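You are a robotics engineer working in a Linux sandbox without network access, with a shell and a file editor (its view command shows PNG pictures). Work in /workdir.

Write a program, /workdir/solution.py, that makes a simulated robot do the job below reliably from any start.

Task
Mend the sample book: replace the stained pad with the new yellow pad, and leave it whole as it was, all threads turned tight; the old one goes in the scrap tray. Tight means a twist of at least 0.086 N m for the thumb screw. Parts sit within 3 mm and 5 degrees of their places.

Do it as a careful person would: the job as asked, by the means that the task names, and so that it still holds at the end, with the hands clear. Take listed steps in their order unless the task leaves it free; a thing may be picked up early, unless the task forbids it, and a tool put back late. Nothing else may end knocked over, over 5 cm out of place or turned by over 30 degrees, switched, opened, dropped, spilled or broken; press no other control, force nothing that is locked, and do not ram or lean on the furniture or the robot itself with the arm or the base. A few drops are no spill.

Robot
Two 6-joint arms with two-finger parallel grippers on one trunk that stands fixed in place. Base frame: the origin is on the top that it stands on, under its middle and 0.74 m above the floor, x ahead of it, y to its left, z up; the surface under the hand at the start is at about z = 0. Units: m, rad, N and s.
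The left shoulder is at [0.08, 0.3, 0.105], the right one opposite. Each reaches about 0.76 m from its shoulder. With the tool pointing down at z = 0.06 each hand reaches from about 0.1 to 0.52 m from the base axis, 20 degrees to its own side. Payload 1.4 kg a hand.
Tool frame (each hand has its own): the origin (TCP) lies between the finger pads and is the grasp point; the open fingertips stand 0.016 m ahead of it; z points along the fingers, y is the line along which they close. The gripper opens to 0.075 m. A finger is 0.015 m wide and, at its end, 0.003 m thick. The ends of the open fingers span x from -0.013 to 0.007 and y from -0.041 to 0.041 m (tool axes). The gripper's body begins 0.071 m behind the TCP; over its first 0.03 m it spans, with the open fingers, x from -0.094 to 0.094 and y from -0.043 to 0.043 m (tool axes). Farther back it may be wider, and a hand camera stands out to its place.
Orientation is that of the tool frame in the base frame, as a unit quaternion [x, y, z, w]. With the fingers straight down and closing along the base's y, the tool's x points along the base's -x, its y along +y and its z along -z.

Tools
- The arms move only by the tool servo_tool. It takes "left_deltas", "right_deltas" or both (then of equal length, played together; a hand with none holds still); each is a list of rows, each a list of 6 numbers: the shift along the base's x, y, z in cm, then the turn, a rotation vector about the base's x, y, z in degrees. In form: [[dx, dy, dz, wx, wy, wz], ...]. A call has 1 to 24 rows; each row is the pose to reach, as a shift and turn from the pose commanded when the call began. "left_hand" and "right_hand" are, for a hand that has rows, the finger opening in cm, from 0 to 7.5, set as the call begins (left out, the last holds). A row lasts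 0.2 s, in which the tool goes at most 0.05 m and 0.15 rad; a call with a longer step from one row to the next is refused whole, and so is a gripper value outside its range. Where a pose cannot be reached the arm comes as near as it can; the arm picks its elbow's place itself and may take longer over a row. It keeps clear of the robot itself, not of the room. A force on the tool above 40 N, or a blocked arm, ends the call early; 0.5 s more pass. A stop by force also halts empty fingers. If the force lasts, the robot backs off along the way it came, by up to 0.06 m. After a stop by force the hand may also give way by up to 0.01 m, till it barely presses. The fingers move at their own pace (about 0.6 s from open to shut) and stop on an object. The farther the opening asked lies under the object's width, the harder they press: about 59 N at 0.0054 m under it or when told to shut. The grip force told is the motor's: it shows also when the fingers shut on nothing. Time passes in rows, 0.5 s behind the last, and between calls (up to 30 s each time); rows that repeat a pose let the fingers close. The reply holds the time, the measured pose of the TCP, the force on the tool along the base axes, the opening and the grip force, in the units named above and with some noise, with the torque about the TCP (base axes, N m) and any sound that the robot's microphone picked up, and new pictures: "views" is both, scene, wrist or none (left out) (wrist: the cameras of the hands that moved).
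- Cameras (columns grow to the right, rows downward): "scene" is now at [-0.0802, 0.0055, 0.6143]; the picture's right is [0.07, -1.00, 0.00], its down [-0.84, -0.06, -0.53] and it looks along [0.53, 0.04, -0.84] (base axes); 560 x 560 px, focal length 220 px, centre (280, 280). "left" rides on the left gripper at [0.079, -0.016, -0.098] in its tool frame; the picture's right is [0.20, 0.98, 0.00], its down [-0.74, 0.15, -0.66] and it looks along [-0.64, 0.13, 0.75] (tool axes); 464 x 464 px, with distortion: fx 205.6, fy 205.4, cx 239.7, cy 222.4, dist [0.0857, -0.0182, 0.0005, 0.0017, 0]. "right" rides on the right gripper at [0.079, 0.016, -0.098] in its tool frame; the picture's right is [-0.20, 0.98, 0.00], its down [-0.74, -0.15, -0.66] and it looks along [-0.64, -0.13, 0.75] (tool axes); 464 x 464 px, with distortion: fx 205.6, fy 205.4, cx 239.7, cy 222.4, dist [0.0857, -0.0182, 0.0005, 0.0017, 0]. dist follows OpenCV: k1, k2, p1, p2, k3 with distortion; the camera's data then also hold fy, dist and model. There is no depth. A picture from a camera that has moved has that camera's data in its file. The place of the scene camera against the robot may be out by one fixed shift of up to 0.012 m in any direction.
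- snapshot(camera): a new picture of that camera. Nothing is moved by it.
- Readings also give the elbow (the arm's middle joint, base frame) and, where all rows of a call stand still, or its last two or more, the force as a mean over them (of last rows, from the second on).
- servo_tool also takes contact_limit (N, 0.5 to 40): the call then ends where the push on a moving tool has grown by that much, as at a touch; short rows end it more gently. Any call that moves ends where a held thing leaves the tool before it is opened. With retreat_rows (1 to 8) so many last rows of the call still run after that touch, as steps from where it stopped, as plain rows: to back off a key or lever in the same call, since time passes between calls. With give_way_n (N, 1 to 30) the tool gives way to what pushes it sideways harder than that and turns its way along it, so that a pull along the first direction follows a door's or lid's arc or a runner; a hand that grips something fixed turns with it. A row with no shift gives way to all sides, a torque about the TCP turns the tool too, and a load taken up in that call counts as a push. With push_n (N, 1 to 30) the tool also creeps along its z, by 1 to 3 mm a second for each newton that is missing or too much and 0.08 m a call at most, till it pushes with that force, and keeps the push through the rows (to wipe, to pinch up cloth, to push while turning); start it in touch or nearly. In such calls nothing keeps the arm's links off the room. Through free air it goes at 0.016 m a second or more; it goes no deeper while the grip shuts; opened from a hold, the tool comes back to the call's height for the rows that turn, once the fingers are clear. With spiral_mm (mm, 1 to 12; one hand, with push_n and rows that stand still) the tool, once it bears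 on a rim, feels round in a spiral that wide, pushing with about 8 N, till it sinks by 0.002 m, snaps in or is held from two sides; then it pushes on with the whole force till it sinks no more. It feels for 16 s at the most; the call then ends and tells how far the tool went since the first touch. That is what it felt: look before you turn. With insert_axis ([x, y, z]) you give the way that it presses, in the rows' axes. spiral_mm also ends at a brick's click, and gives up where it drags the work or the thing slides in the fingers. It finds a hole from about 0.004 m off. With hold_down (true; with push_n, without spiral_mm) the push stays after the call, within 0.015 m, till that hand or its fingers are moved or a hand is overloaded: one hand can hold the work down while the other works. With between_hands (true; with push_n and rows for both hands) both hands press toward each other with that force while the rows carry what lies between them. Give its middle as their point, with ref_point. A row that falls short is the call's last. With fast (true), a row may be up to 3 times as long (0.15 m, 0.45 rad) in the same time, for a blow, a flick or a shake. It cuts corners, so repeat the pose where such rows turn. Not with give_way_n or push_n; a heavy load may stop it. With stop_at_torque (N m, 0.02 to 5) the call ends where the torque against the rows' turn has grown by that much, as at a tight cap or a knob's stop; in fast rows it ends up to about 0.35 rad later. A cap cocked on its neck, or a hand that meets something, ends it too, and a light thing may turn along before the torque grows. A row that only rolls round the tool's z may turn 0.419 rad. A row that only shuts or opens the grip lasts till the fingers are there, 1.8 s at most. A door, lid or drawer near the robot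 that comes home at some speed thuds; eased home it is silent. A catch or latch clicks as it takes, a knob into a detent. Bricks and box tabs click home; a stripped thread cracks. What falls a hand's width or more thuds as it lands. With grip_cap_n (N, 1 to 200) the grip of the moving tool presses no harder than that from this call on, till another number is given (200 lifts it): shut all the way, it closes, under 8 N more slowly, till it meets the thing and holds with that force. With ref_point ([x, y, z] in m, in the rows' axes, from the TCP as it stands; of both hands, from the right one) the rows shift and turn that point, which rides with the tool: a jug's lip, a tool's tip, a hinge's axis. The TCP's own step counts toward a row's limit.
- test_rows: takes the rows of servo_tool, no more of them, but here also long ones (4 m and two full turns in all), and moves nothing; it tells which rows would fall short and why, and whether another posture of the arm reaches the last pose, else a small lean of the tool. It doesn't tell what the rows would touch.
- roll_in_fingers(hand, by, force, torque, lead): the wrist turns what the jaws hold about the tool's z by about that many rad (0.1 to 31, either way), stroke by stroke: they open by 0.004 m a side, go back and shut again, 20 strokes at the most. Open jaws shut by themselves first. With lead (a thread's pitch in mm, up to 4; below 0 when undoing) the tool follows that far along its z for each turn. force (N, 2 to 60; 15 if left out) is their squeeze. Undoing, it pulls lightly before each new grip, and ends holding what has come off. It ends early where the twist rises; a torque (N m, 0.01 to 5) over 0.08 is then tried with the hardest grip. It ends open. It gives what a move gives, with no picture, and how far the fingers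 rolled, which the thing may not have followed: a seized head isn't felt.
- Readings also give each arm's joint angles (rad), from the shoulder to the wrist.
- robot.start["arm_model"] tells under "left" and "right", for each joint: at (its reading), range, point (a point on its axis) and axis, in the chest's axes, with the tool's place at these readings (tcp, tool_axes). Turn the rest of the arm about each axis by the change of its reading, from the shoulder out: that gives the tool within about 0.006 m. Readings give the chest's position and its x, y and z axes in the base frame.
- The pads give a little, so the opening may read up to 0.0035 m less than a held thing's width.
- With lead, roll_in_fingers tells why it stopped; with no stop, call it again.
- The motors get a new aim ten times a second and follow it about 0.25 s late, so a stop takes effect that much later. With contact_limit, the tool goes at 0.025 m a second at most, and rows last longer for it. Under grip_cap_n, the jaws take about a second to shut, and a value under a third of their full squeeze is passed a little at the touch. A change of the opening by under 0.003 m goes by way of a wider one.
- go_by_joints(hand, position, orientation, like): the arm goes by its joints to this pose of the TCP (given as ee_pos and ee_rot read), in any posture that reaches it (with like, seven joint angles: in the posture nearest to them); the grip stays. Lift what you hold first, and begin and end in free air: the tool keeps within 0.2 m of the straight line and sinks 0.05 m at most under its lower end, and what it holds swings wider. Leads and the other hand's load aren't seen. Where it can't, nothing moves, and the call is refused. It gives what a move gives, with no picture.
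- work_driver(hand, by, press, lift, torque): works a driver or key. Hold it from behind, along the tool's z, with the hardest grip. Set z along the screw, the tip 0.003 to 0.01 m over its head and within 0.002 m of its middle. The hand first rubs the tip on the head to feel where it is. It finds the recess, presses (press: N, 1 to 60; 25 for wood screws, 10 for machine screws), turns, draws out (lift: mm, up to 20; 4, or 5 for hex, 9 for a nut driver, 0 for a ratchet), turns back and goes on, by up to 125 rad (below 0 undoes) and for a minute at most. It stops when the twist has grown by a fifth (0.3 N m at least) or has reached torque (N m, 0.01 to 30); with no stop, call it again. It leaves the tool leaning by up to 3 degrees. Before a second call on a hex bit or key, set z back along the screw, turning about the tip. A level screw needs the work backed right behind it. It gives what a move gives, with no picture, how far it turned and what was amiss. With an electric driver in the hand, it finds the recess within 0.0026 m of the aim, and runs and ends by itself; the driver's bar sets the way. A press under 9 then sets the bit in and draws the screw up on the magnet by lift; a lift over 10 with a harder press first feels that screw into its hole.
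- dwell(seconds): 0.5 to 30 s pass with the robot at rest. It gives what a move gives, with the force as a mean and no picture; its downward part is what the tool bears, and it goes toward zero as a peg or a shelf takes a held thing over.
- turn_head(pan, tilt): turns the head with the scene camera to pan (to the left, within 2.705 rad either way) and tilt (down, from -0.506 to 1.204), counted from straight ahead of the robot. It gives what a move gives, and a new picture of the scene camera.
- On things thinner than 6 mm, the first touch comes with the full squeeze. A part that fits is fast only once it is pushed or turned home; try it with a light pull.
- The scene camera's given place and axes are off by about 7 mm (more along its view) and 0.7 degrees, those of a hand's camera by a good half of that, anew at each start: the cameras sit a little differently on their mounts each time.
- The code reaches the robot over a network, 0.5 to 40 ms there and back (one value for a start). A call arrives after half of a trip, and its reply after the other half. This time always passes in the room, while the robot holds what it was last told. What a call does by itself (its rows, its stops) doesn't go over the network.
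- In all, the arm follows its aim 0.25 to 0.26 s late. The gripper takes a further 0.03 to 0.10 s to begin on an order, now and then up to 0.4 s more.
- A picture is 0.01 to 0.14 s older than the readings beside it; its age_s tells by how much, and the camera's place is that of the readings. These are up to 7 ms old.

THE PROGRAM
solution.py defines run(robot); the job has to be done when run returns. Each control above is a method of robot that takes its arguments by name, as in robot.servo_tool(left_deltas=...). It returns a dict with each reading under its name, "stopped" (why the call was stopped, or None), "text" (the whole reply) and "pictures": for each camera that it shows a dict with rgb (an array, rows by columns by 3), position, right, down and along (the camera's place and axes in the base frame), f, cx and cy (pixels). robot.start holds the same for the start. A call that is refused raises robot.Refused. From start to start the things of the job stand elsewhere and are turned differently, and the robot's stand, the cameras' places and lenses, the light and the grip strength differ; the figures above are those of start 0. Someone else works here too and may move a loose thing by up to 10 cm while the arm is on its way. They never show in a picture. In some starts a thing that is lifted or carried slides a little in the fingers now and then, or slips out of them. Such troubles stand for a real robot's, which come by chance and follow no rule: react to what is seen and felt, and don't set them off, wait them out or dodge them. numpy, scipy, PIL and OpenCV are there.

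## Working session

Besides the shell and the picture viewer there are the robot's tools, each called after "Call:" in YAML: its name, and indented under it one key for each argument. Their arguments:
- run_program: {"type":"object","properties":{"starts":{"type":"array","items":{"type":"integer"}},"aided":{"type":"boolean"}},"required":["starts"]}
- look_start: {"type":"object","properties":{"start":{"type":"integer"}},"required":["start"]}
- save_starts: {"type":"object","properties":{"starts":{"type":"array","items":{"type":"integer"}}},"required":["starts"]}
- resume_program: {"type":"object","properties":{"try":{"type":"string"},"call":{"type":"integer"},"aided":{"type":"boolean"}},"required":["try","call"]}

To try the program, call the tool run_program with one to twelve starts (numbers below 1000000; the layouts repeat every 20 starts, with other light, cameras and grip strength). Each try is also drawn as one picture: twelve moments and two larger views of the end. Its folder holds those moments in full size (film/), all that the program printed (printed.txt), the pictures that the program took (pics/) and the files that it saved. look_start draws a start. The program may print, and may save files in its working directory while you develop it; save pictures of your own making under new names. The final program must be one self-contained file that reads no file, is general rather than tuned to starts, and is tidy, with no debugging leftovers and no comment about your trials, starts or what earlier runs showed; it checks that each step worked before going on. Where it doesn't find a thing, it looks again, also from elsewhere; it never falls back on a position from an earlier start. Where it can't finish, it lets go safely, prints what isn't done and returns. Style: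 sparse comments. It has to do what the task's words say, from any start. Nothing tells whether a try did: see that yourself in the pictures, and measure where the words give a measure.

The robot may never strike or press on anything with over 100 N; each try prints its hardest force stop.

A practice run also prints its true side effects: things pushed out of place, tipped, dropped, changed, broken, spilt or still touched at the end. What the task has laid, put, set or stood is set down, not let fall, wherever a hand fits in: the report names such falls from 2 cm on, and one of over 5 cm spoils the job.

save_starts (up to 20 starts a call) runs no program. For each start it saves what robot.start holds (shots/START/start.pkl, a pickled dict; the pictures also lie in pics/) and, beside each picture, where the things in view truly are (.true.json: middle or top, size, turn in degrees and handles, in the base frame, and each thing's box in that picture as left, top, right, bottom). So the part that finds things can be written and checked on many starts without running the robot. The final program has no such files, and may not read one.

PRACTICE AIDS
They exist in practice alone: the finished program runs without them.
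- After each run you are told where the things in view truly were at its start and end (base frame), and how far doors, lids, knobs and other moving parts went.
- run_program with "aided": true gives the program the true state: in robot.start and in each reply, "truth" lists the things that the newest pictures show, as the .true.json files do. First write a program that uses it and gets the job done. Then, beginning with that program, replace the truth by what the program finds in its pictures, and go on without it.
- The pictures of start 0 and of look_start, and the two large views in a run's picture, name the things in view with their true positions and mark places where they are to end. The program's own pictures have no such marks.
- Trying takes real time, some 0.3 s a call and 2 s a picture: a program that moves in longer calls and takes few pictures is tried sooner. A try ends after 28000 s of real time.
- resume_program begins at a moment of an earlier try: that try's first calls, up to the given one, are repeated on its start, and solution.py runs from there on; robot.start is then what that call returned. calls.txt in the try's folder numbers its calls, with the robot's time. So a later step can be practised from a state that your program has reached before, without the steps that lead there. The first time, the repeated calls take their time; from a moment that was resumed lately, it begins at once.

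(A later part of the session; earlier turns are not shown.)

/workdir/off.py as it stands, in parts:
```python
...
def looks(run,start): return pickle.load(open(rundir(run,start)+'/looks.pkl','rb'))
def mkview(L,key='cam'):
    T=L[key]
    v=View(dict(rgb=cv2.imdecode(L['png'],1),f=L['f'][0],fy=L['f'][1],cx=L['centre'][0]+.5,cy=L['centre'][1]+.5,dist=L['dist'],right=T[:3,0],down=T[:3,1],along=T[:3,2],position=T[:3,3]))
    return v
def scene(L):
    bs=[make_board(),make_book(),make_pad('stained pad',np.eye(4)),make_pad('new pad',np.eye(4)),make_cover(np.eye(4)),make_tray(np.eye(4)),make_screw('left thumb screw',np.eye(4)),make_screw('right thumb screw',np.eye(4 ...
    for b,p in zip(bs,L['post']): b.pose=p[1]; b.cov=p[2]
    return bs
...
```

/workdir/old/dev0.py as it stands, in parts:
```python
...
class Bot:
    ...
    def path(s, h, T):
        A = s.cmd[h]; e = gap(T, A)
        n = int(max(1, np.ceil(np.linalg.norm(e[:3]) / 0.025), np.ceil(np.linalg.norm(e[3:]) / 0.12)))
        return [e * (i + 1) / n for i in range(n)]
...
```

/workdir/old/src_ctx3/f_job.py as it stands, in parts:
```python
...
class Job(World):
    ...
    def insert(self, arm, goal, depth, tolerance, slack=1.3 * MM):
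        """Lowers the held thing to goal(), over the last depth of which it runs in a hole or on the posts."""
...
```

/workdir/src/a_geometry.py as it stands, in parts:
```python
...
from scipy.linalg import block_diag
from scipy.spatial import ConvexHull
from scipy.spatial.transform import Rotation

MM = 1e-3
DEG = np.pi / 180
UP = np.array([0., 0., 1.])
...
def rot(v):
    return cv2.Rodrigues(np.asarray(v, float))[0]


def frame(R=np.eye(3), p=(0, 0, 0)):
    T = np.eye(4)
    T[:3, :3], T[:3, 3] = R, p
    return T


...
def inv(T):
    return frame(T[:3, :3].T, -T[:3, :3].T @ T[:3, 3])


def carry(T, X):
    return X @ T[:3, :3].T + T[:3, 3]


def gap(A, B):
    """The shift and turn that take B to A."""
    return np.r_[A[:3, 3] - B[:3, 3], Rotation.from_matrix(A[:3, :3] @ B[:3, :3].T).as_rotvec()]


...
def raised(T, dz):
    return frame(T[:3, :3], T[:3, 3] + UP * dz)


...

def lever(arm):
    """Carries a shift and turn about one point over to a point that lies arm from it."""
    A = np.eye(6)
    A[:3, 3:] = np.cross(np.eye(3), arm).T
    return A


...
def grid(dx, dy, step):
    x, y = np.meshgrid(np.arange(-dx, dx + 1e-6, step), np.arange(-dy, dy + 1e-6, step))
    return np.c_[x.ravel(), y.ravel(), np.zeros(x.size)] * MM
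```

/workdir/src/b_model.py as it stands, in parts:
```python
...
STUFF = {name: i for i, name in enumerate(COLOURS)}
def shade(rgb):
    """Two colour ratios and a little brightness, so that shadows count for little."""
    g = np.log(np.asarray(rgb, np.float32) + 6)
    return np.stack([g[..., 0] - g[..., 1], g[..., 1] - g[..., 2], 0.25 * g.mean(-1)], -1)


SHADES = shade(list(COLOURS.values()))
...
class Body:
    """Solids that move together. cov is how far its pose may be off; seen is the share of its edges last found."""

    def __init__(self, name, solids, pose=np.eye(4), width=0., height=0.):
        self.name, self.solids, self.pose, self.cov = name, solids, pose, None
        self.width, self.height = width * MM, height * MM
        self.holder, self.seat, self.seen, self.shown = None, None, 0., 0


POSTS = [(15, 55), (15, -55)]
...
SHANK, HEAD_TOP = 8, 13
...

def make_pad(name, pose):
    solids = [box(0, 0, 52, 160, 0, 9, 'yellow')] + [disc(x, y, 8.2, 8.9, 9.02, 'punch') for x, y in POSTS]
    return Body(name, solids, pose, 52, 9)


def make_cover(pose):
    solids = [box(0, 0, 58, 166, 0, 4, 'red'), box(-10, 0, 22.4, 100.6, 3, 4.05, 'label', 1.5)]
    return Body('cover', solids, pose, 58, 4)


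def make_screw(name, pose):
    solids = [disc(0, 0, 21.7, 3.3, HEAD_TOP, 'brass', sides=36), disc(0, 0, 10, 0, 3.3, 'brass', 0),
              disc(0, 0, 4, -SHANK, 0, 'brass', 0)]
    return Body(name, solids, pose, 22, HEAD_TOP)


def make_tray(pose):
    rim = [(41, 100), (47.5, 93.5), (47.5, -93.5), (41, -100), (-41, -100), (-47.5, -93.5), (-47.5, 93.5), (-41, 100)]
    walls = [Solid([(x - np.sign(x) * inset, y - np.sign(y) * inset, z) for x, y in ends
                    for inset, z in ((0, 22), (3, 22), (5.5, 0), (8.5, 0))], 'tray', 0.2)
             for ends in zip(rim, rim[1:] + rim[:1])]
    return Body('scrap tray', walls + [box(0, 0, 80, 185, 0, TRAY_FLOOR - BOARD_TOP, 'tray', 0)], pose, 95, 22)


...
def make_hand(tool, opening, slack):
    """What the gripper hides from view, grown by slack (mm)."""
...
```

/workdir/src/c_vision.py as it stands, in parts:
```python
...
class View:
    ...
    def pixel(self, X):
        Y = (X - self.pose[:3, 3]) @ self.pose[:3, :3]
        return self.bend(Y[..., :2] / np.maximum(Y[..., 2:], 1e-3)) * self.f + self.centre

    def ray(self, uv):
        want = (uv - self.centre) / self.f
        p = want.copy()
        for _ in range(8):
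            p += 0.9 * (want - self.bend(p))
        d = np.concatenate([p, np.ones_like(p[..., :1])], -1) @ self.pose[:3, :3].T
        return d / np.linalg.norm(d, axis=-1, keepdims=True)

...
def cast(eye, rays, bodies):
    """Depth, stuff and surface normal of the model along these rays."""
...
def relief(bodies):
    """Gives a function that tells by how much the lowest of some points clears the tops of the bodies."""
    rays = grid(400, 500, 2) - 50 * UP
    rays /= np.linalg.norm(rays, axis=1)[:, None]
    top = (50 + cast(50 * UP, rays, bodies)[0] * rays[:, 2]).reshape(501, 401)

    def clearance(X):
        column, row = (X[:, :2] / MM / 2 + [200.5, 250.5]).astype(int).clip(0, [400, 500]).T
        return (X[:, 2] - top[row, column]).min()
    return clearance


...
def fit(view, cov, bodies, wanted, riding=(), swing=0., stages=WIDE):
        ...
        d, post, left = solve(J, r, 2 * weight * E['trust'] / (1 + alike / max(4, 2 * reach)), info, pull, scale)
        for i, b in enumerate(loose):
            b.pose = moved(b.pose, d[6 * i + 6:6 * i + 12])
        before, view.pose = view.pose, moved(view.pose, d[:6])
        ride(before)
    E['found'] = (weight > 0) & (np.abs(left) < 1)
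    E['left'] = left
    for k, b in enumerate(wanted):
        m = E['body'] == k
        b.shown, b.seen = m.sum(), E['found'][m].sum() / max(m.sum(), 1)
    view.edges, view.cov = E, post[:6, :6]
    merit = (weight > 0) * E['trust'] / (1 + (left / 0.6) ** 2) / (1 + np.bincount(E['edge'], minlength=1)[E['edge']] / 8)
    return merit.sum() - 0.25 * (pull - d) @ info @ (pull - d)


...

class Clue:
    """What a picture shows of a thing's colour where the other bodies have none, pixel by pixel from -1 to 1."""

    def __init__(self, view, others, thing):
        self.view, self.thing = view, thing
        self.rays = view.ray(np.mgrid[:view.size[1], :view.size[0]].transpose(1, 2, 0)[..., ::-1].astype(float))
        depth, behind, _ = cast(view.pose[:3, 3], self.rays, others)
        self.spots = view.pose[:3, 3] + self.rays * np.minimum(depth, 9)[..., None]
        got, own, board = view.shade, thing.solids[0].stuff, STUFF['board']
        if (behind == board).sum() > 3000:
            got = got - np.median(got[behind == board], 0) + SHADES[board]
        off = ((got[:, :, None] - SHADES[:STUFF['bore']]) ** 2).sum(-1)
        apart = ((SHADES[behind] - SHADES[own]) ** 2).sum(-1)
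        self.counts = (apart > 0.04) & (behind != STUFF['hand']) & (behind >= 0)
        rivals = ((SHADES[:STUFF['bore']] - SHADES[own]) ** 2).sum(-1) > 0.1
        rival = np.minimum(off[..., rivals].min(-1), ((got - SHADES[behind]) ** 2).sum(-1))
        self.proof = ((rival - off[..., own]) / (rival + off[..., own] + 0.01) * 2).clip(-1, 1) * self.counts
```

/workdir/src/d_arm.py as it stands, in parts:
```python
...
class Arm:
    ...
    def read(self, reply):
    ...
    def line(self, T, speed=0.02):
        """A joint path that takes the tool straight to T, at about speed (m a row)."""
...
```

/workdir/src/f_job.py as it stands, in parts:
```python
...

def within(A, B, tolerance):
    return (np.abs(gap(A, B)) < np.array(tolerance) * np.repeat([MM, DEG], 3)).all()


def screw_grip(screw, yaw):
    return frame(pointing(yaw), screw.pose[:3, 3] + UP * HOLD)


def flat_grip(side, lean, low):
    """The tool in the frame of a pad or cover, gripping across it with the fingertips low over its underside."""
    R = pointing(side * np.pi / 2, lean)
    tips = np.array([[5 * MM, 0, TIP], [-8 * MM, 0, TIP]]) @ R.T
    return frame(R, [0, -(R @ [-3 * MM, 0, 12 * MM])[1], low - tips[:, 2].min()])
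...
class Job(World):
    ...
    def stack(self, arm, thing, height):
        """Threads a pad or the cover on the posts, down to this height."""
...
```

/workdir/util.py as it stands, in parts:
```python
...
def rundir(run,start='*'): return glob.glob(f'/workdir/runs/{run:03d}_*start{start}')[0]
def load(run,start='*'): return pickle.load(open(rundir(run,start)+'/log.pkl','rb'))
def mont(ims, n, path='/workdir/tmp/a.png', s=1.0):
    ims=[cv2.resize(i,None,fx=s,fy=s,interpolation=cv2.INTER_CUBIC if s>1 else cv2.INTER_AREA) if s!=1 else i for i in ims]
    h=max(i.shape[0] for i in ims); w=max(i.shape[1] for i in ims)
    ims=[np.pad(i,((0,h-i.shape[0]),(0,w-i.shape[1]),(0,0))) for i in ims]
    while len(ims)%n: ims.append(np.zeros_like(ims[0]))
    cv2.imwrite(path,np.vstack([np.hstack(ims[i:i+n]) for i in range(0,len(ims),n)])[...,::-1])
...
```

```bash
cd /workdir && cat > tmp/pl.py <<'EOF'
import pickle,numpy as np,cv2
C=pickle.load(open('tmp/cols.pkl','rb'))
col=dict(board=(128,128,128),table=(255,160,100),wood=(110,60,20),brass=(0,160,255),red=(255,0,0),label=(255,0,255),yellow=(220,200,0),green=(0,160,0),tray=(0,0,0))
ims=[]
for ch,lo,hi in ((0,-0.8,1.4),(1,-0.2,2.4)):
    im=np.full((600,600,3),255,np.uint8)
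    for b in np.arange(0.6,1.41,0.1): x=int((b-0.5)/0.95*600); cv2.line(im,(x,0),(x,600),(230,230,230)); cv2.putText(im,'%.1f'%b,(x,595),0,.35,(0,0,0))
    for c in np.arange(-0.5,2.3,0.25): y=int(600-(c-lo)/(hi-lo)*600); cv2.line(im,(0,y),(600,y),(230,230,230)); cv2.putText(im,'%.2f'%c,(0,y),0,.35,(0,0,0))
    for n in col:
        a=np.vstack(C[n]); a=a[np.random.randint(len(a),size=2500)]
        for p in a: cv2.circle(im,(int((p[2]-0.5)/0.95*600),int(600-(p[ch]-lo)/(hi-lo)*600)),1,col[n],-1)
    ims.append(im)
cv2.imwrite('tmp/a.png',np.hstack(ims)[...,::-1])
EOF
python3 tmp/pl.py
```

```text
(no output)
```

View /workdir/tmp/a.png

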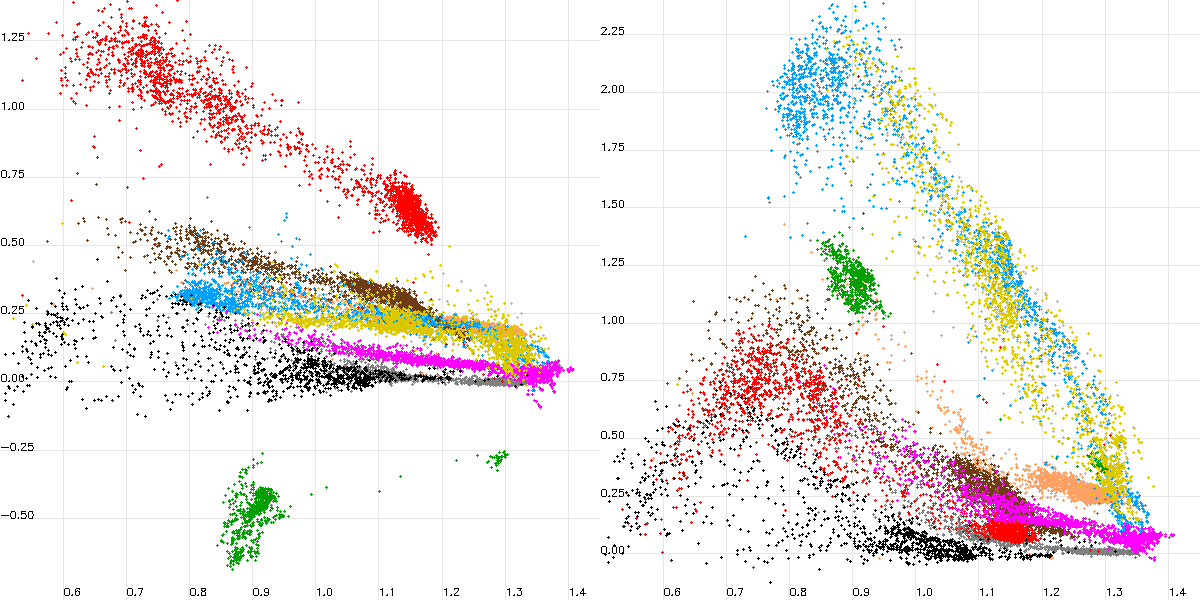

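```bash
cd /workdir && python3 - <<'EOF'
import re
p='src/a_geometry.py'; s=open(p).read()
s=s.replace("from scipy.spatial import ConvexHull\n","from scipy.optimize import linprog\nfrom scipy.spatial import ConvexHull\n")
s=s.replace("def lever(arm):",'''def within(A, B, tolerance):
    """Whether two poses agree within six tolerances in mm and degrees."""
    return (np.abs(gap(A, B)) < np.array(tolerance) * np.repeat([MM, DEG], 3)).all()


def align(a, b):
    """The smallest rotation that takes the direction a to b."""
    axis = np.cross(a, b)
    return rot(axis / (np.linalg.norm(axis) + 1e-12) * np.arctan2(np.linalg.norm(axis), np.dot(a, b)))


def lever(arm):''')
open(p,'w').write(s)

p='src/b_model.py'; s=open(p).read()
s=s.replace('''    def __init__(self, name, solids, pose=np.eye(4), width=0., height=0.):
        self.name, self.solids, self.pose, self.cov = name, solids, pose, None
        self.width, self.height = width * MM, height * MM
        self.holder, self.seat, self.seen, self.shown = None, None, 0., 0
''','''    def __init__(self, name, solids, pose=np.eye(4), width=0., skin=None):
        self.name, self.solids, self.pose, self.cov = name, solids, pose, None
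        self.width, self.middle, self.skin = width * MM, solids[0].mid, skin
        self.holder, self.seat, self.seen, self.lost = None, None, 0., False
''')
s=s.replace('''    """Solids that move together. cov is how far its pose may be off; seen is the share of its edges last found."""
''','''    """Solids that move together. skin holds the points on which it may rest, cov is how far its pose may be off,
    and seen is the share of its edges that was last found."""
''')
s=s.replace('''def make_pad(name, pose):''','''def underside(dx, dy):
    points = grid(dx, dy, 3)
    return points[np.hypot(points[:, 0] / MM - POSTS[0][0], np.abs(points[:, 1]) / MM - POSTS[0][1]) > 6]


def make_pad(name, pose):''')
s=s.replace("return Body(name, solids, pose, 52, 9)","return Body(name, solids, pose, 52, underside(24, 78))")
s=s.replace("return Body('cover', solids, pose, 58, 4)","return Body('cover', solids, pose, 58, underside(27, 81))")
s=s.replace("return Body(name, solids, pose, 22, HEAD_TOP)","return Body(name, solids, pose, 22, np.vstack([solid.corners for solid in solids]))")
s=s.replace("'tray', 0)], pose, 95, 22)","'tray', 0)], pose, 95,\n                grid(36, 90, 3))")
open(p,'w').write(s)

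p='src/c_vision.py'; s=open(p).read()
s=s.replace('''    """Gives a function that tells by how much the lowest of some points clears the tops of the bodies."""''','''    """Gives a function that tells by how much points clear the tops of the bodies."""''')
s=s.replace('''    def clearance(X):
        column, row = (X[:, :2] / MM / 2 + [200.5, 250.5]).astype(int).clip(0, [400, 500]).T
        return (X[:, 2] - top[row, column]).min()
    return clearance
''','''    def room(pose, points):
        X = carry(pose, points)
        column, row = (X[:, :2] / MM / 2 + [200.5, 250.5]).astype(int).clip(0, [400, 500]).T
        return X[:, 2] - top[row, column]
    return room
''')
s=s[:s.index('class Clue:')]+'''class Clue:
    """How much each pixel of a picture has a thing's colour where the other bodies have not, from -1 to 1."""

    def __init__(self, view, others, thing):
        self.view, self.thing, self.own = view, thing, thing.solids[0].stuff
        rays = view.ray(np.dstack(np.meshgrid(*map(np.arange, view.size))).astype(float))
        depth, behind, _ = cast(view.pose[:3, 3], rays, others)
        self.spots = view.pose[:3, 3] + rays * np.minimum(depth, 9)[..., None]
        board = np.vstack([view.shade[behind == STUFF['board']], SHADES[STUFF['board']]])
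        red, yellow, light = np.moveaxis(view.shade - np.percentile(board, [30, 30, 80], 0).diagonal(), -1, 0)
        fade = (0.11 - light).clip(0.1)         # colours pale toward the brightness of the lit board
        if self.own == STUFF['red']:
            proof, alike = ((red - yellow / 2) / fade - 0.8) / 0.3, ['red']
        elif self.own == STUFF['tray']:
            proof, alike = (-light - 0.2) / 0.08, set(STUFF) - {'board', 'table'}
        else:
            proof = np.minimum(yellow / fade - np.where(behind == STUFF['table'], 2.5, 1.9), red / fade + 0.3) / 0.5
            alike = ['yellow', 'brass', 'punch']
        blind = np.isin(behind, [-1, STUFF['hand'], *(STUFF[name] for name in alike)])
        self.proof = proof.clip(-1, 1) * (cv2.dilate(blind.astype(np.uint8), np.ones((3, 3))) == 0)

    def evidence(self, pose):
        """The pixels that the thing would cover at this pose."""
        corners = [carry(pose, solid.corners) for solid in self.thing.solids]
        shapes = [cv2.convexHull((self.view.pixel(X).clip(-500, 1000) * 16).astype(np.int32)) for X in corners]
        ends = np.vstack(shapes)[:, 0] // 16
        (x0, y0), (x1, y1) = ends.min(0).clip(0, self.view.size - 1), (ends.max(0) + 2).clip(1, self.view.size)
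        mask = np.zeros((y1 - y0, x1 - x0), np.uint8)
        for solid, shape in zip(self.thing.solids, shapes):
            cv2.fillConvexPoly(mask, shape - np.int32([x0, y0]) * 16, int(solid.stuff == self.own), shift=4)
        in_front = self.spots[y0:y1, x0:x1, 2] > corners[0][:, 2].max()
        return self.proof[y0:y1, x0:x1][(mask > 0) & ~in_front]


def settle(thing, pose, room):
    """The pose in which the thing comes to rest from this one."""
    for limit in (0.2, 0.2, 0.1, 0.05):
        middle = frame(p=carry(pose, thing.middle))
        x, y, _ = carry(inv(middle) @ pose, thing.skin).T
        dz, *turn = linprog([1, 0, 0], -np.c_[np.ones(len(x)), y, -x], room(pose, thing.skin),
                            bounds=[(None, None), (-limit, limit), (-limit, limit)]).x
        pose = middle @ frame(rot([*turn, 0]), UP * dz) @ inv(middle) @ pose
    return pose


def hunt(clues, thing, room, attitudes, places, luck):
    """The pose that covers most of the thing's colour: one of the places, or one that lies on the other bodies."""
    def worth(pose):
        return sum(clue.evidence(pose).sum() for clue in clues)

    def rated(R, middle):
        pose = frame(R, middle - R @ thing.middle)
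        pose = raised(pose, -room(pose, thing.skin).min())
        return worth(pose) * (1 - 8 * carry(pose, thing.middle)[2]), pose

    def varied(pose, size):
        d = luck.normal(size=5) * size * (luck.random(5) < 0.6)
        turn = d[2:] * ([0.2, 0.2, 0.3] if thing.width > 0.03 else 0.5)
        return rated(rot(turn) @ pose[:3, :3], carry(pose, thing.middle) + np.r_[d[:2], 0] * thing.width / 3)

    spots = np.vstack([clue.spots[cv2.erode(clue.proof, np.ones((3, 3))) > 0.5] for clue in clues])
    spots = spots[np.linalg.norm(spots - thing.pose[:3, 3], axis=1) < 0.3]
    if not len(spots):
        return None
    found = [rated(attitudes[k % len(attitudes)], spot) for k, spot in enumerate(luck.choice(spots, 700))]
    for size, keep in zip(np.geomspace(1, 0.04, 24), np.geomspace(12, 2, 24).astype(int)):
        found = sorted(found, key=lambda f: -f[0])[:keep]
        for _ in range(12):
            found = [max(f, varied(f[1], size), key=lambda f: f[0]) for f in found]
    best = max(found, key=lambda f: f[0])[1]
    return max([(1.05 * worth(pose), pose) for pose in places] + [(worth(best), best)], key=lambda f: f[0])[1]
'''
s=s.replace('''        m = E['body'] == k
        b.shown, b.seen = m.sum(), E['found'][m].sum() / max(m.sum(), 1)
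''','''        m = E['body'] == k
        b.shown, b.seen = m.sum(), E['found'][m].sum() / max(m.sum(), 1)
''')
open(p,'w').write(s)
EOF
cat > tmp/ev.py <<'EOF'
import sys; sys.path.insert(0,'/workdir')
from off import *
import time
ims=[]
for a in sys.argv[1:]:
    run,start,tag,i=a.split(':'); run,start,i=int(run),int(start),int(i)
    LK=looks(run,start)
    ns=[int(l.split()[0]) for l in open(rundir(run,start)+'/notes.txt') if f' {tag.rstrip("0123456789")} ' in l]
    n=ns[int(tag[-1])]; L=[L for L in LK if L['n']<=n][-1]; v=mkview(L); bs=scene(L)
    hand=make_hand(v.pose@inv(L['mount']),L['opening'],1.2); t=time.time()
    th=bs[i]; others=[b for b in bs if b is not th]
    c=Clue(v,others+[hand],th); t1=time.time()
    att=[rot(UP*a*DEG)@rot([0,b*DEG,0]) for a in range(0,360,20) for b in (51,51,90,180)] if i>5 else [rot(UP*a*DEG) for a in range(-90,90,10)]
    room=relief(others); t2=time.time(); P=hunt([c],th,room,att,[],np.random.default_rng(0)); t3=time.time()
    print(a,'%.1f %.1f %.1f'%(t1-t,t2-t1,t3-t2),gap(P,th.pose)*U,'settled',gap(settle(th,P,room),th.pose)*U,'mean %.2f n %d'%(c.evidence(P).mean(),len(c.evidence(P))))
    p=c.proof; im=np.stack([(-p).clip(0,1)*120,p.clip(0,1)*255,(p==0)*90],-1).astype(np.uint8)
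    ims+=[v.rgb.astype(np.uint8),im]
mont(ims,6,s=0.55)
EOF
python3 tmp/ev.py 21:9:found2:3 21:15:found2:3 17:1:found2:3 17:3:found0:4 17:4:found3:4 17:6:set0:4 21:9:set1:5 17:2:set1:5 17:7:set1:2 21:9:parked0:6 17:2:parked1:7 17:10:parked0:6
```

```text
21:9:found2:3 0.3 0.1 0.6 [ 0.83  0.41 -0.1   0.04  0.16  0.78] settled [ 0.84  0.41 -0.2  -0.    0.    0.78] mean 0.90 n 19150
21:15:found2:3 0.3 0.1 0.6 [ 1.01  0.37 -0.08  0.16  0.03  0.84] settled [ 1.01  0.36 -0.2  -0.    0.    0.84] mean 0.98 n 17517
17:1:found2:3 0.3 0.1 0.6 [ 0.87  0.83  0.01 -0.19  0.19  0.41] settled [ 0.89  0.84 -0.2  -0.    0.    0.41] mean 0.86 n 15442
17:3:found0:4 0.3 0.1 0.5 [ 0.21  0.16  0.07  0.03 -0.07 -0.02] settled [ 0.21  0.16 -0.   -0.    0.   -0.02] mean 0.77 n 15235
17:4:found3:4 0.3 0.1 0.6 [ 0.43  0.24  0.04 -0.06 -0.42  0.51] settled [ 0.42  0.24 -0.2   0.   -0.    0.51] mean 0.76 n 16917
17:6:set0:4 0.3 0.1 0.5 [ 0.17 -1.36 -0.15  0.41  0.5   0.26] settled [ 0.18 -1.35 -0.42  0.44 -0.01  0.26] mean 0.95 n 18752
21:9:set1:5 0.2 0.1 1.4 [ 11.66 -19.44  19.85  -1.88  21.45 -13.89] settled [ 37.55   6.45  79.54 -37.28  48.43 -18.92] mean 0.45 n 49126
17:2:set1:5 0.3 0.1 1.3 [  3.44 -27.42  34.45  -3.23  37.8  -16.56] settled [ 37.21   6.35  86.75 -39.03  63.53 -26.08] mean 0.42 n 47746
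17:7:set1:2 0.3 0.1 0.6 [ 0.82  0.86  0.33  0.13 -1.43 -0.19] settled [ 0.72  0.86 -0.31  0.19 -0.15 -0.19] mean 0.67 n 17723
21:9:parked0:6 0.3 0.1 0.4 [  -0.2     1.26   14.5  -147.46   97.97   -4.82] settled [  0.35   1.43  13.77 149.77 -99.47   0.89] mean 0.93 n 924
17:2:parked1:7 0.3 0.1 0.4 [  -0.21    1.19   15.06   74.87 -162.56    1.63] settled [  -0.27    1.06   14.88   75.17 -163.21    0.66] mean 0.94 n 841
17:10:parked0:6 0.3 0.1 0.4 [   1.28    3.69   13.82  -17.32 -179.01    4.14] settled [  1.22   3.27  13.27  17.33 179.14   0.52] mean 0.97 n 814
```

View /workdir/tmp/a.png

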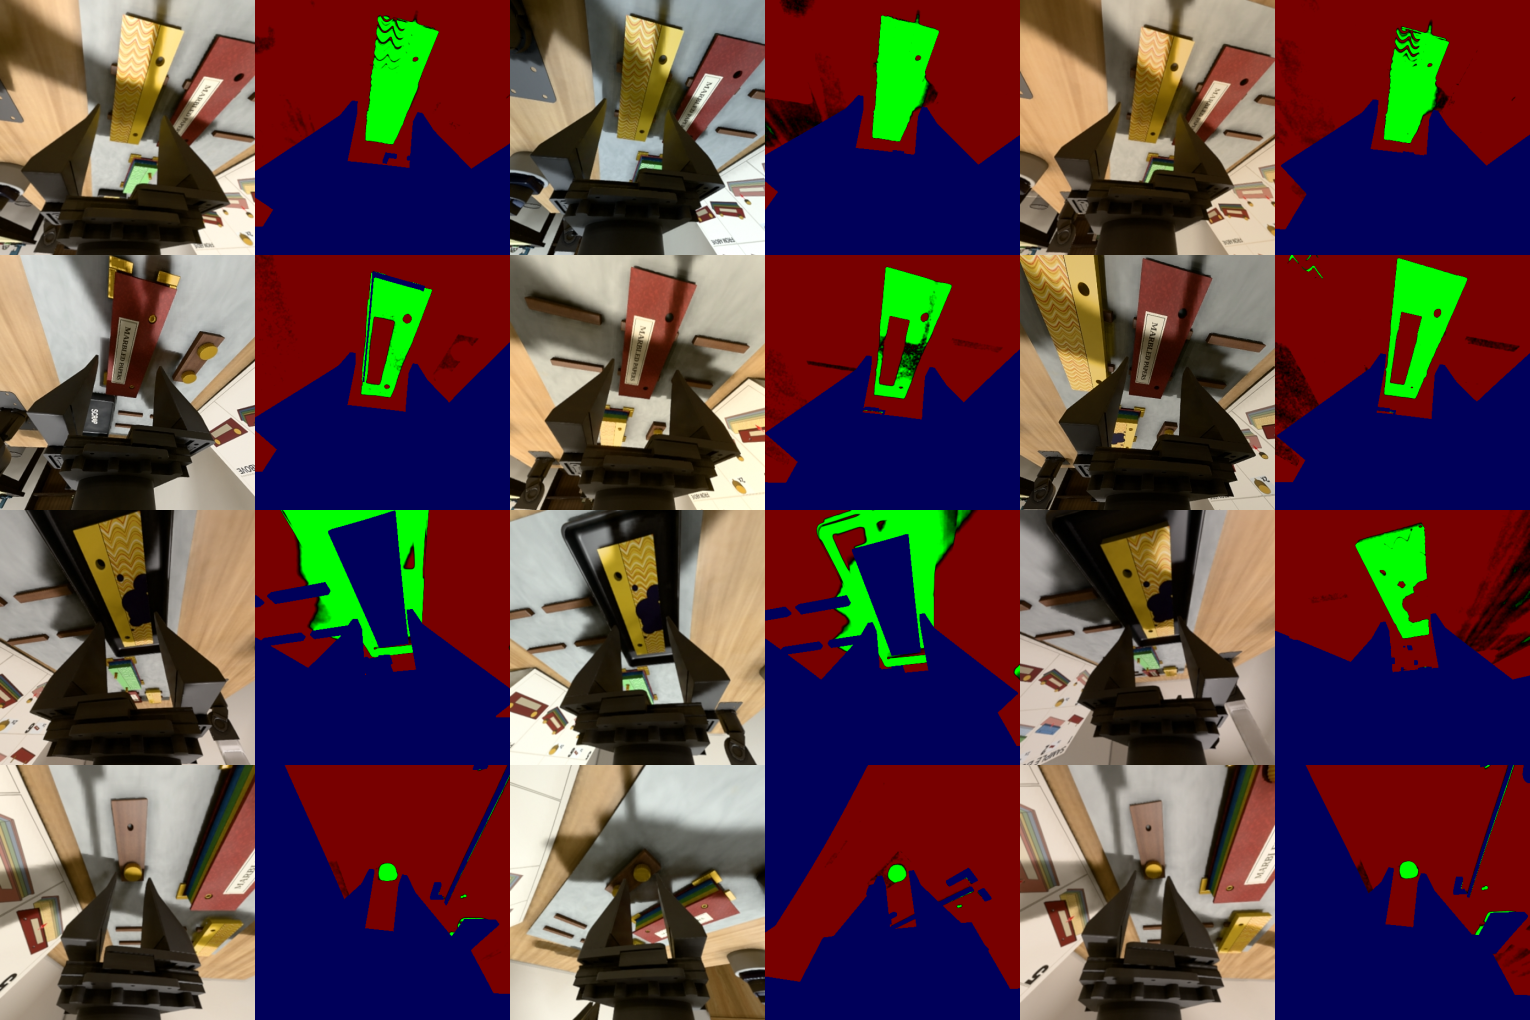

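```bash
cd /workdir && python3 - <<'EOF'
p='src/c_vision.py'; s=open(p).read()
s=s.replace("proof, alike = (-light - 0.2) / 0.08, set(STUFF) - {'board', 'table'}","proof, alike = (-light - 0.14 - yellow.clip(0, 0.38)) / 0.05, set(STUFF) - {'board', 'table'}")
s=s.replace('''def hunt(clues, thing, room, attitudes, places, luck):
    """The pose that covers most of the thing's colour: one of the places, or one that lies on the other bodies."""''','''def hunt(clues, thing, room, attitudes, rocking, places, luck):
    """The pose that covers most of the thing's colour: one of the places, or one that lies on the other bodies.

    The search starts from these attitudes and varies their tilt in steps of up to rocking."""''')
s=s.replace('''        turn = d[2:] * ([0.2, 0.2, 0.3] if thing.width > 0.03 else 0.5)
        return rated(rot(turn) @ pose[:3, :3], carry(pose, thing.middle) + np.r_[d[:2], 0] * thing.width / 3)
''','''        return rated(rot(d[2:] * [rocking, rocking, 0.4]) @ pose[:3, :3],
                     carry(pose, thing.middle) + np.r_[d[:2], 0] * thing.width / 3)
''')
open(p,'w').write(s)
p='tmp/ev.py'; s=open(p).read()
s=s.replace("hunt([c],th,room,att,[],","hunt([c],th,room,att,0 if i==5 else 0.2 if i<5 else 0.5,[],")
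s=s.replace("n=ns[int(tag[-1])];","n=ns[int(tag[-1])] if ns else int(tag);")
open(p,'w').write(s)
EOF
head -14 runs/021_start9/notes.txt | cut -c1-150; python3 tmp/ev.py 21:9:set1:5 17:2:set1:5 17:7:set1:5 21:9:5:5 21:15:5:5 17:1:5:5 17:3:5:5 17:4:3:5 17:6:3:5
```

```text
1 look r [  64.5 -368.4  126.6] jump [-1.9 -3.2  2.1 -0.7  1.9 -0.9] book [0. 0. 0. 0.] w1 work:326/0.84 scra:32/0.03
3 look r [  -4.9 -192.4  118.5] jump [-1.3 -0.2 -1.8 -0.8 -0.  -0. ] book [-0.   0.1  0.  -0. ] w0 work:286/0.84 book:136/0.58 stai:21/1.00 cove:100/0
5 look r [ -19.9 -133.4  109.9] jump [ 1.6 -0.8 -1.   0.1 -0.3 -0.1] book [0.  0.2 0.  0. ] w0 work:404/0.88 book:50/0.62 stai:15/1.00 cove:75/0.89 sc
7 look r [ -1.3 -86.4 109.8] jump [-0.5  0.6 -0.3 -0.1  0.1  0.1] book [0.1 0.1 0.  0. ] w0 work:458/0.79 book:164/0.58 cove:137/0.57 scra:108/0.24 le
10 look l [ 62.9 220.7 118.4] jump [ 0.8 -2.6  1.5  0.  -1.  -1.5] book [0.  0.1 0.  0. ] w1 work:517/0.78 book:53/0.66 stai:21/1.00 new :39/0.28 cove
12 look l [ -0.2 191.2 119.1] jump [-0.3  0.2  0.   0.1 -0.2  0.3] book [0.  0.1 0.  0. ] w2 work:402/0.82 book:153/0.69 stai:19/1.00 new :208/0.74 co
14 look l [-20.  131.5 108. ] jump [ 0.7  1.1 -0.4  0.1 -0.1 -0.1] book [-0.  0.  0.  0.] w0 work:408/0.85 book:56/0.70 stai:16/0.94 new :122/0.70 cov
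16 look l [ -1.4  89.8 109.8] jump [ 0.3  0.3 -0.1  0.3  0.3  0.3] book [-0.   0.1  0.   0. ] w0 work:509/0.88 book:161/0.64 new :102/0.58 cove:131/0.
16 CHECKPOINT begun t=30
20 look l [15.  55.6 88.5] jump [ 0.4 -0.4 -0.5  0.  -0.  -0.1] book [-0.1  0.   0.   0.1] w0 work:437/0.83 book:74/0.47 new :97/0.43 cove:85/0.87 scr
23 look l [15.4 55.  70.5] jump [ 0.4  0.1  0.3 -0.  -0.   0. ] book [-0.1 -0.   0.   0.1] w2 work:408/0.82 book:80/0.59 new :88/0.31 cove:87/0.85 scr
28 look l [16.1 57.3 66.7] jump [-0.1  0.2 -0.3  0.2  0.  -0.1] book [-0.2 -0.3  0.   0.2] w0 work:397/0.82 book:80/0.57 new :94/0.35 cove:59/0.98 lef
34 look l [15.8 58.4 69.2] jump [ 0.   0.1  0.2 -0.  -0.1  0.1] book [-0.2 -0.6  0.   0.2] w0 work:390/0.83 book:74/0.62 new :95/0.36 cove:58/0.98 lef
40 look l [14.9 56.4 69. ] jump [-0.1 -0.3 -0.1  0.1 -0.  -0.1] book [-0.2 -0.6  0.   0.3] w0 work:387/0.83 book:79/0.56 new :94/0.35 cove:58/0.98 lef
21:9:set1:5 0.3 0.1 1.2 [  4.34 -26.32  13.78   0.     0.    -2.36] settled [ 18.25 -12.41  68.11 -32.16  30.86  -2.24] mean 0.42 n 51870
17:2:set1:5 0.3 0.1 1.2 [  4.02 -27.01  14.14   0.     0.   -12.42] settled [  8.45 -23.24  41.69 -13.04  30.32 -13.72] mean 0.46 n 49861
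17:7:set1:5 0.2 0.1 1.2 [  7.95 -36.03  13.63  -0.    -0.    -5.07] settled [ 17.68 -26.01  57.26 -26.16  30.35  -6.05] mean 0.45 n 55004Traceback (most recent call last):
  File "/workdir/tmp/ev.py", line 8, in <module>
    ns=[int(l.split()[0]) for l in open(rundir(run,start)+'/notes.txt') if f' {tag.rstrip("0123456789")} ' in l]
        ~~~^^^^^^^^^^^^^^
ValueError: invalid literal for int() with base 10: 'File'
```

View /workdir/tmp/a.png

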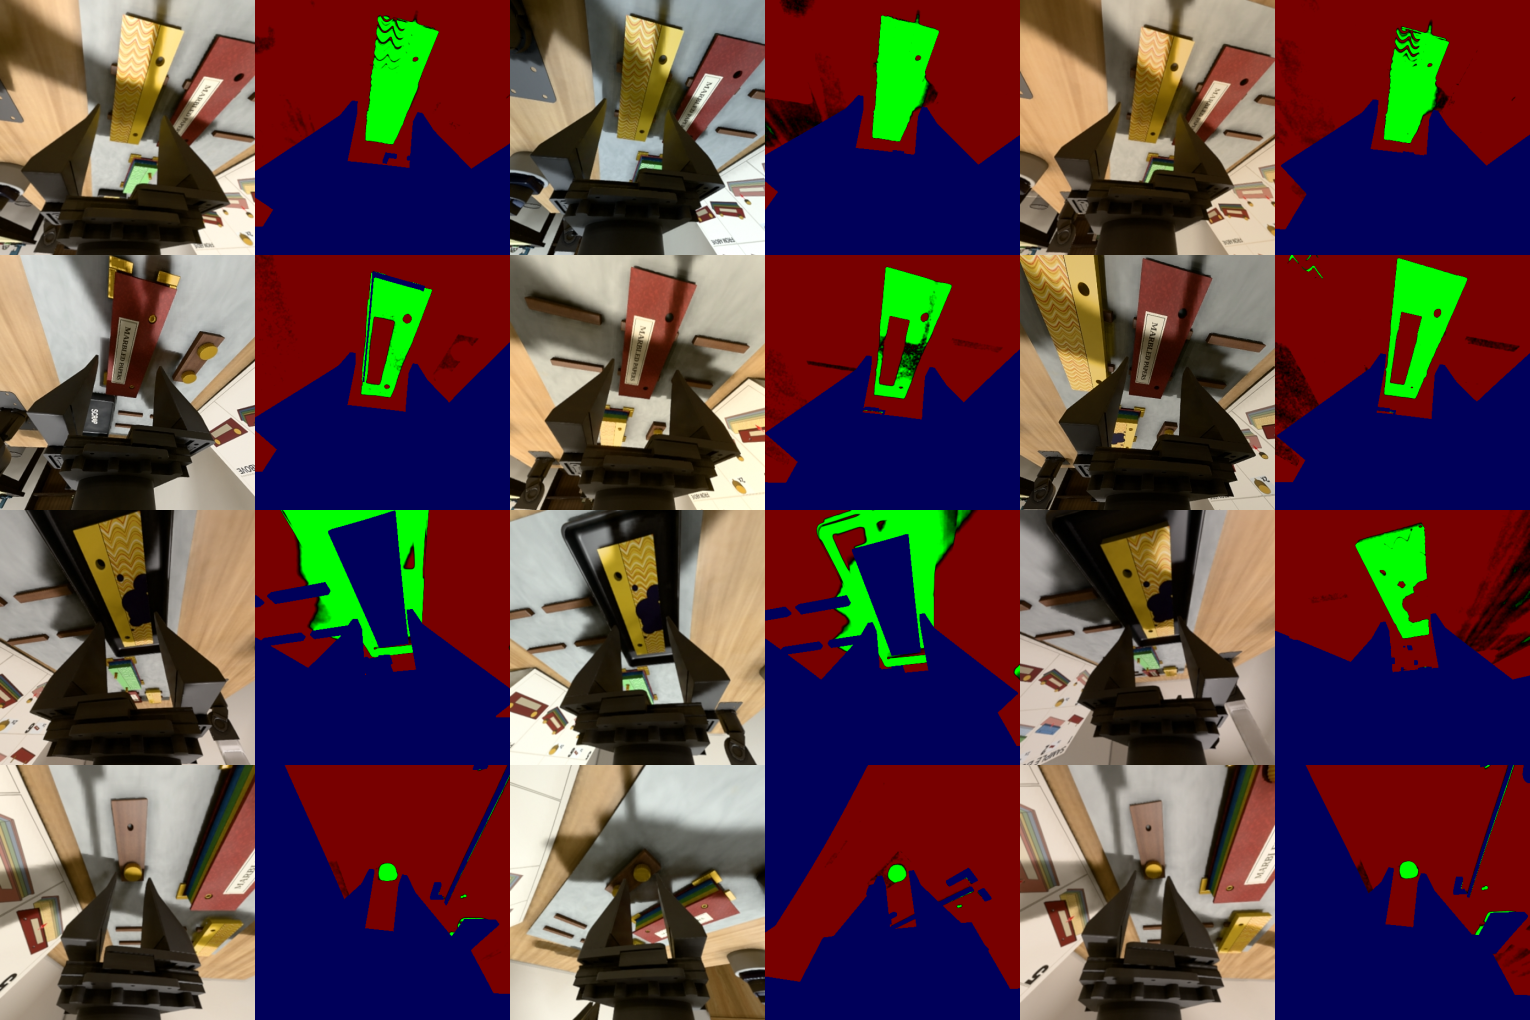

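```bash
cd /workdir && sed -i 's/^    ns=\[.*/    ns=[] if tag.isdigit() else [int(l.split()[0]) for l in open(rundir(run,start)+"\/notes.txt") if l[0].isdigit() and " "+tag[:-1]+" " in l]/' tmp/ev.py && sed -i 's/ims+=\[v.rgb.astype(np.uint8),im\]/ims+=[wire(v,[th],(v.pose[:3,3]+v.pose[:3,2]*.2)*1000,232,1),im]/' tmp/ev.py && python3 tmp/ev.py 21:9:3:5 21:15:3:5 17:1:3:5 17:3:5:5 17:4:5:5 17:6:3:5; grep -h -B4 -A3 "lifted" runs/021_start9/notes.txt | grep -A8 "look r" | tail -12 | cut -c1-220
```

```text
21:9:3:5 0.3 0.1 1.1 [-42.36 -48.23   0.     0.     0.   -92.25] settled [-28.49 -62.1   63.55  -0.97  49.52 -87.13] mean 0.26 n 22357
21:15:3:5 0.3 0.1 1.1 [-42.48 -49.39   0.     0.    -0.   -91.13] settled [-28.74 -63.13  63.04  -0.49  49.4  -86.08] mean 0.18 n 20950
17:1:3:5 0.2 0.1 1.1 [-44.04 -52.13  -0.     0.     0.   -88.34] settled [-30.67 -65.49  61.72   0.71  49.08 -83.46] mean 0.26 n 21500
17:3:5:5 0.2 0.1 1.1 [ 21.43  36.68  -0.    -0.     0.   -24.22] settled [ 36.44  51.69  68.02 -37.69  24.37 -22.98] mean 0.43 n 27213
17:4:5:5 0.2 0.1 1.0 [ 21.01 -76.75  -0.    -0.     0.    14.41] settled [ 32.12 -65.64  53.88 -27.38  35.31  13.68] mean 0.64 n 6439
17:6:3:5 0.3 0.1 1.0 [-47.72 -51.67   0.     0.     0.   -90.25] settled [-34.1  -65.29  62.61  -0.11  49.3  -85.26] mean 0.31 n 21364
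286 lifted [-0.43  0.2  59.91  0.46 -0.46 -0.07] true ([0, 0, 64], 0.0, 1)
289 look r [ -55.7 -228.8   75.2] jump [ 0.3  1.   0.7  0.2 -0.1  0. ] book [-1.4 -0.9  0.   0. ] w0 work:289/0.80 book:29/0.79 stai:214/0.63 scra:138/0.61
291 look r [ -53.9 -227.6   46.8] jump [ 0.2  0.4  0.  -0.1 -0.   0.1] book [-1.4 -0.9  0.   0. ] w0 work:273/0.82 book:19/0.84 stai:217/0.52 scra:165/0.63
294 look r [ -54.9 -228.6   37.1] jump [ 0.1  0.1  0.2 -0.   0.   0. ] book [-1.4 -0.9  0.   0. ] w0 work:252/0.84 stai:217/0.57 scra:153/0.70
--
310 found [-60.19 224.56  20.     0.    -0.    -0.08] true ([-60, 225, 25], 0.0, 0)
312 look l [-60.1 226.4  41. ] jump [ 0.4  0.1  0.  -0.  -0.   0. ] book [-1.  -1.1  0.   0. ] w0 work:198/0.85 new :249/0.66 cove:159/0.62
314 look l [-60.1 226.5  40.9] jump [ 0.  0. -0. -0. -0. -0.] book [-1.  -1.1  0.   0. ] w0 work:192/0.85 new :205/0.61 cove:176/0.62
317 look l [-60.9 226.8  76. ] jump [-0.3  0.4  0.1  0.1 -0.   0. ] book [-1.  -1.1  0.   0. ] w0 work:207/0.92 book:17/0.94 new :201/0.60 cove:188/0.75
317 lifted [-60.69 224.44  55.34   0.1   -0.9    0.16] true ([-60, 225, 60], 0.0, 1)
Traceback (most recent call last):
  File "/workdir/dev.py", line 70, in guarded
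```

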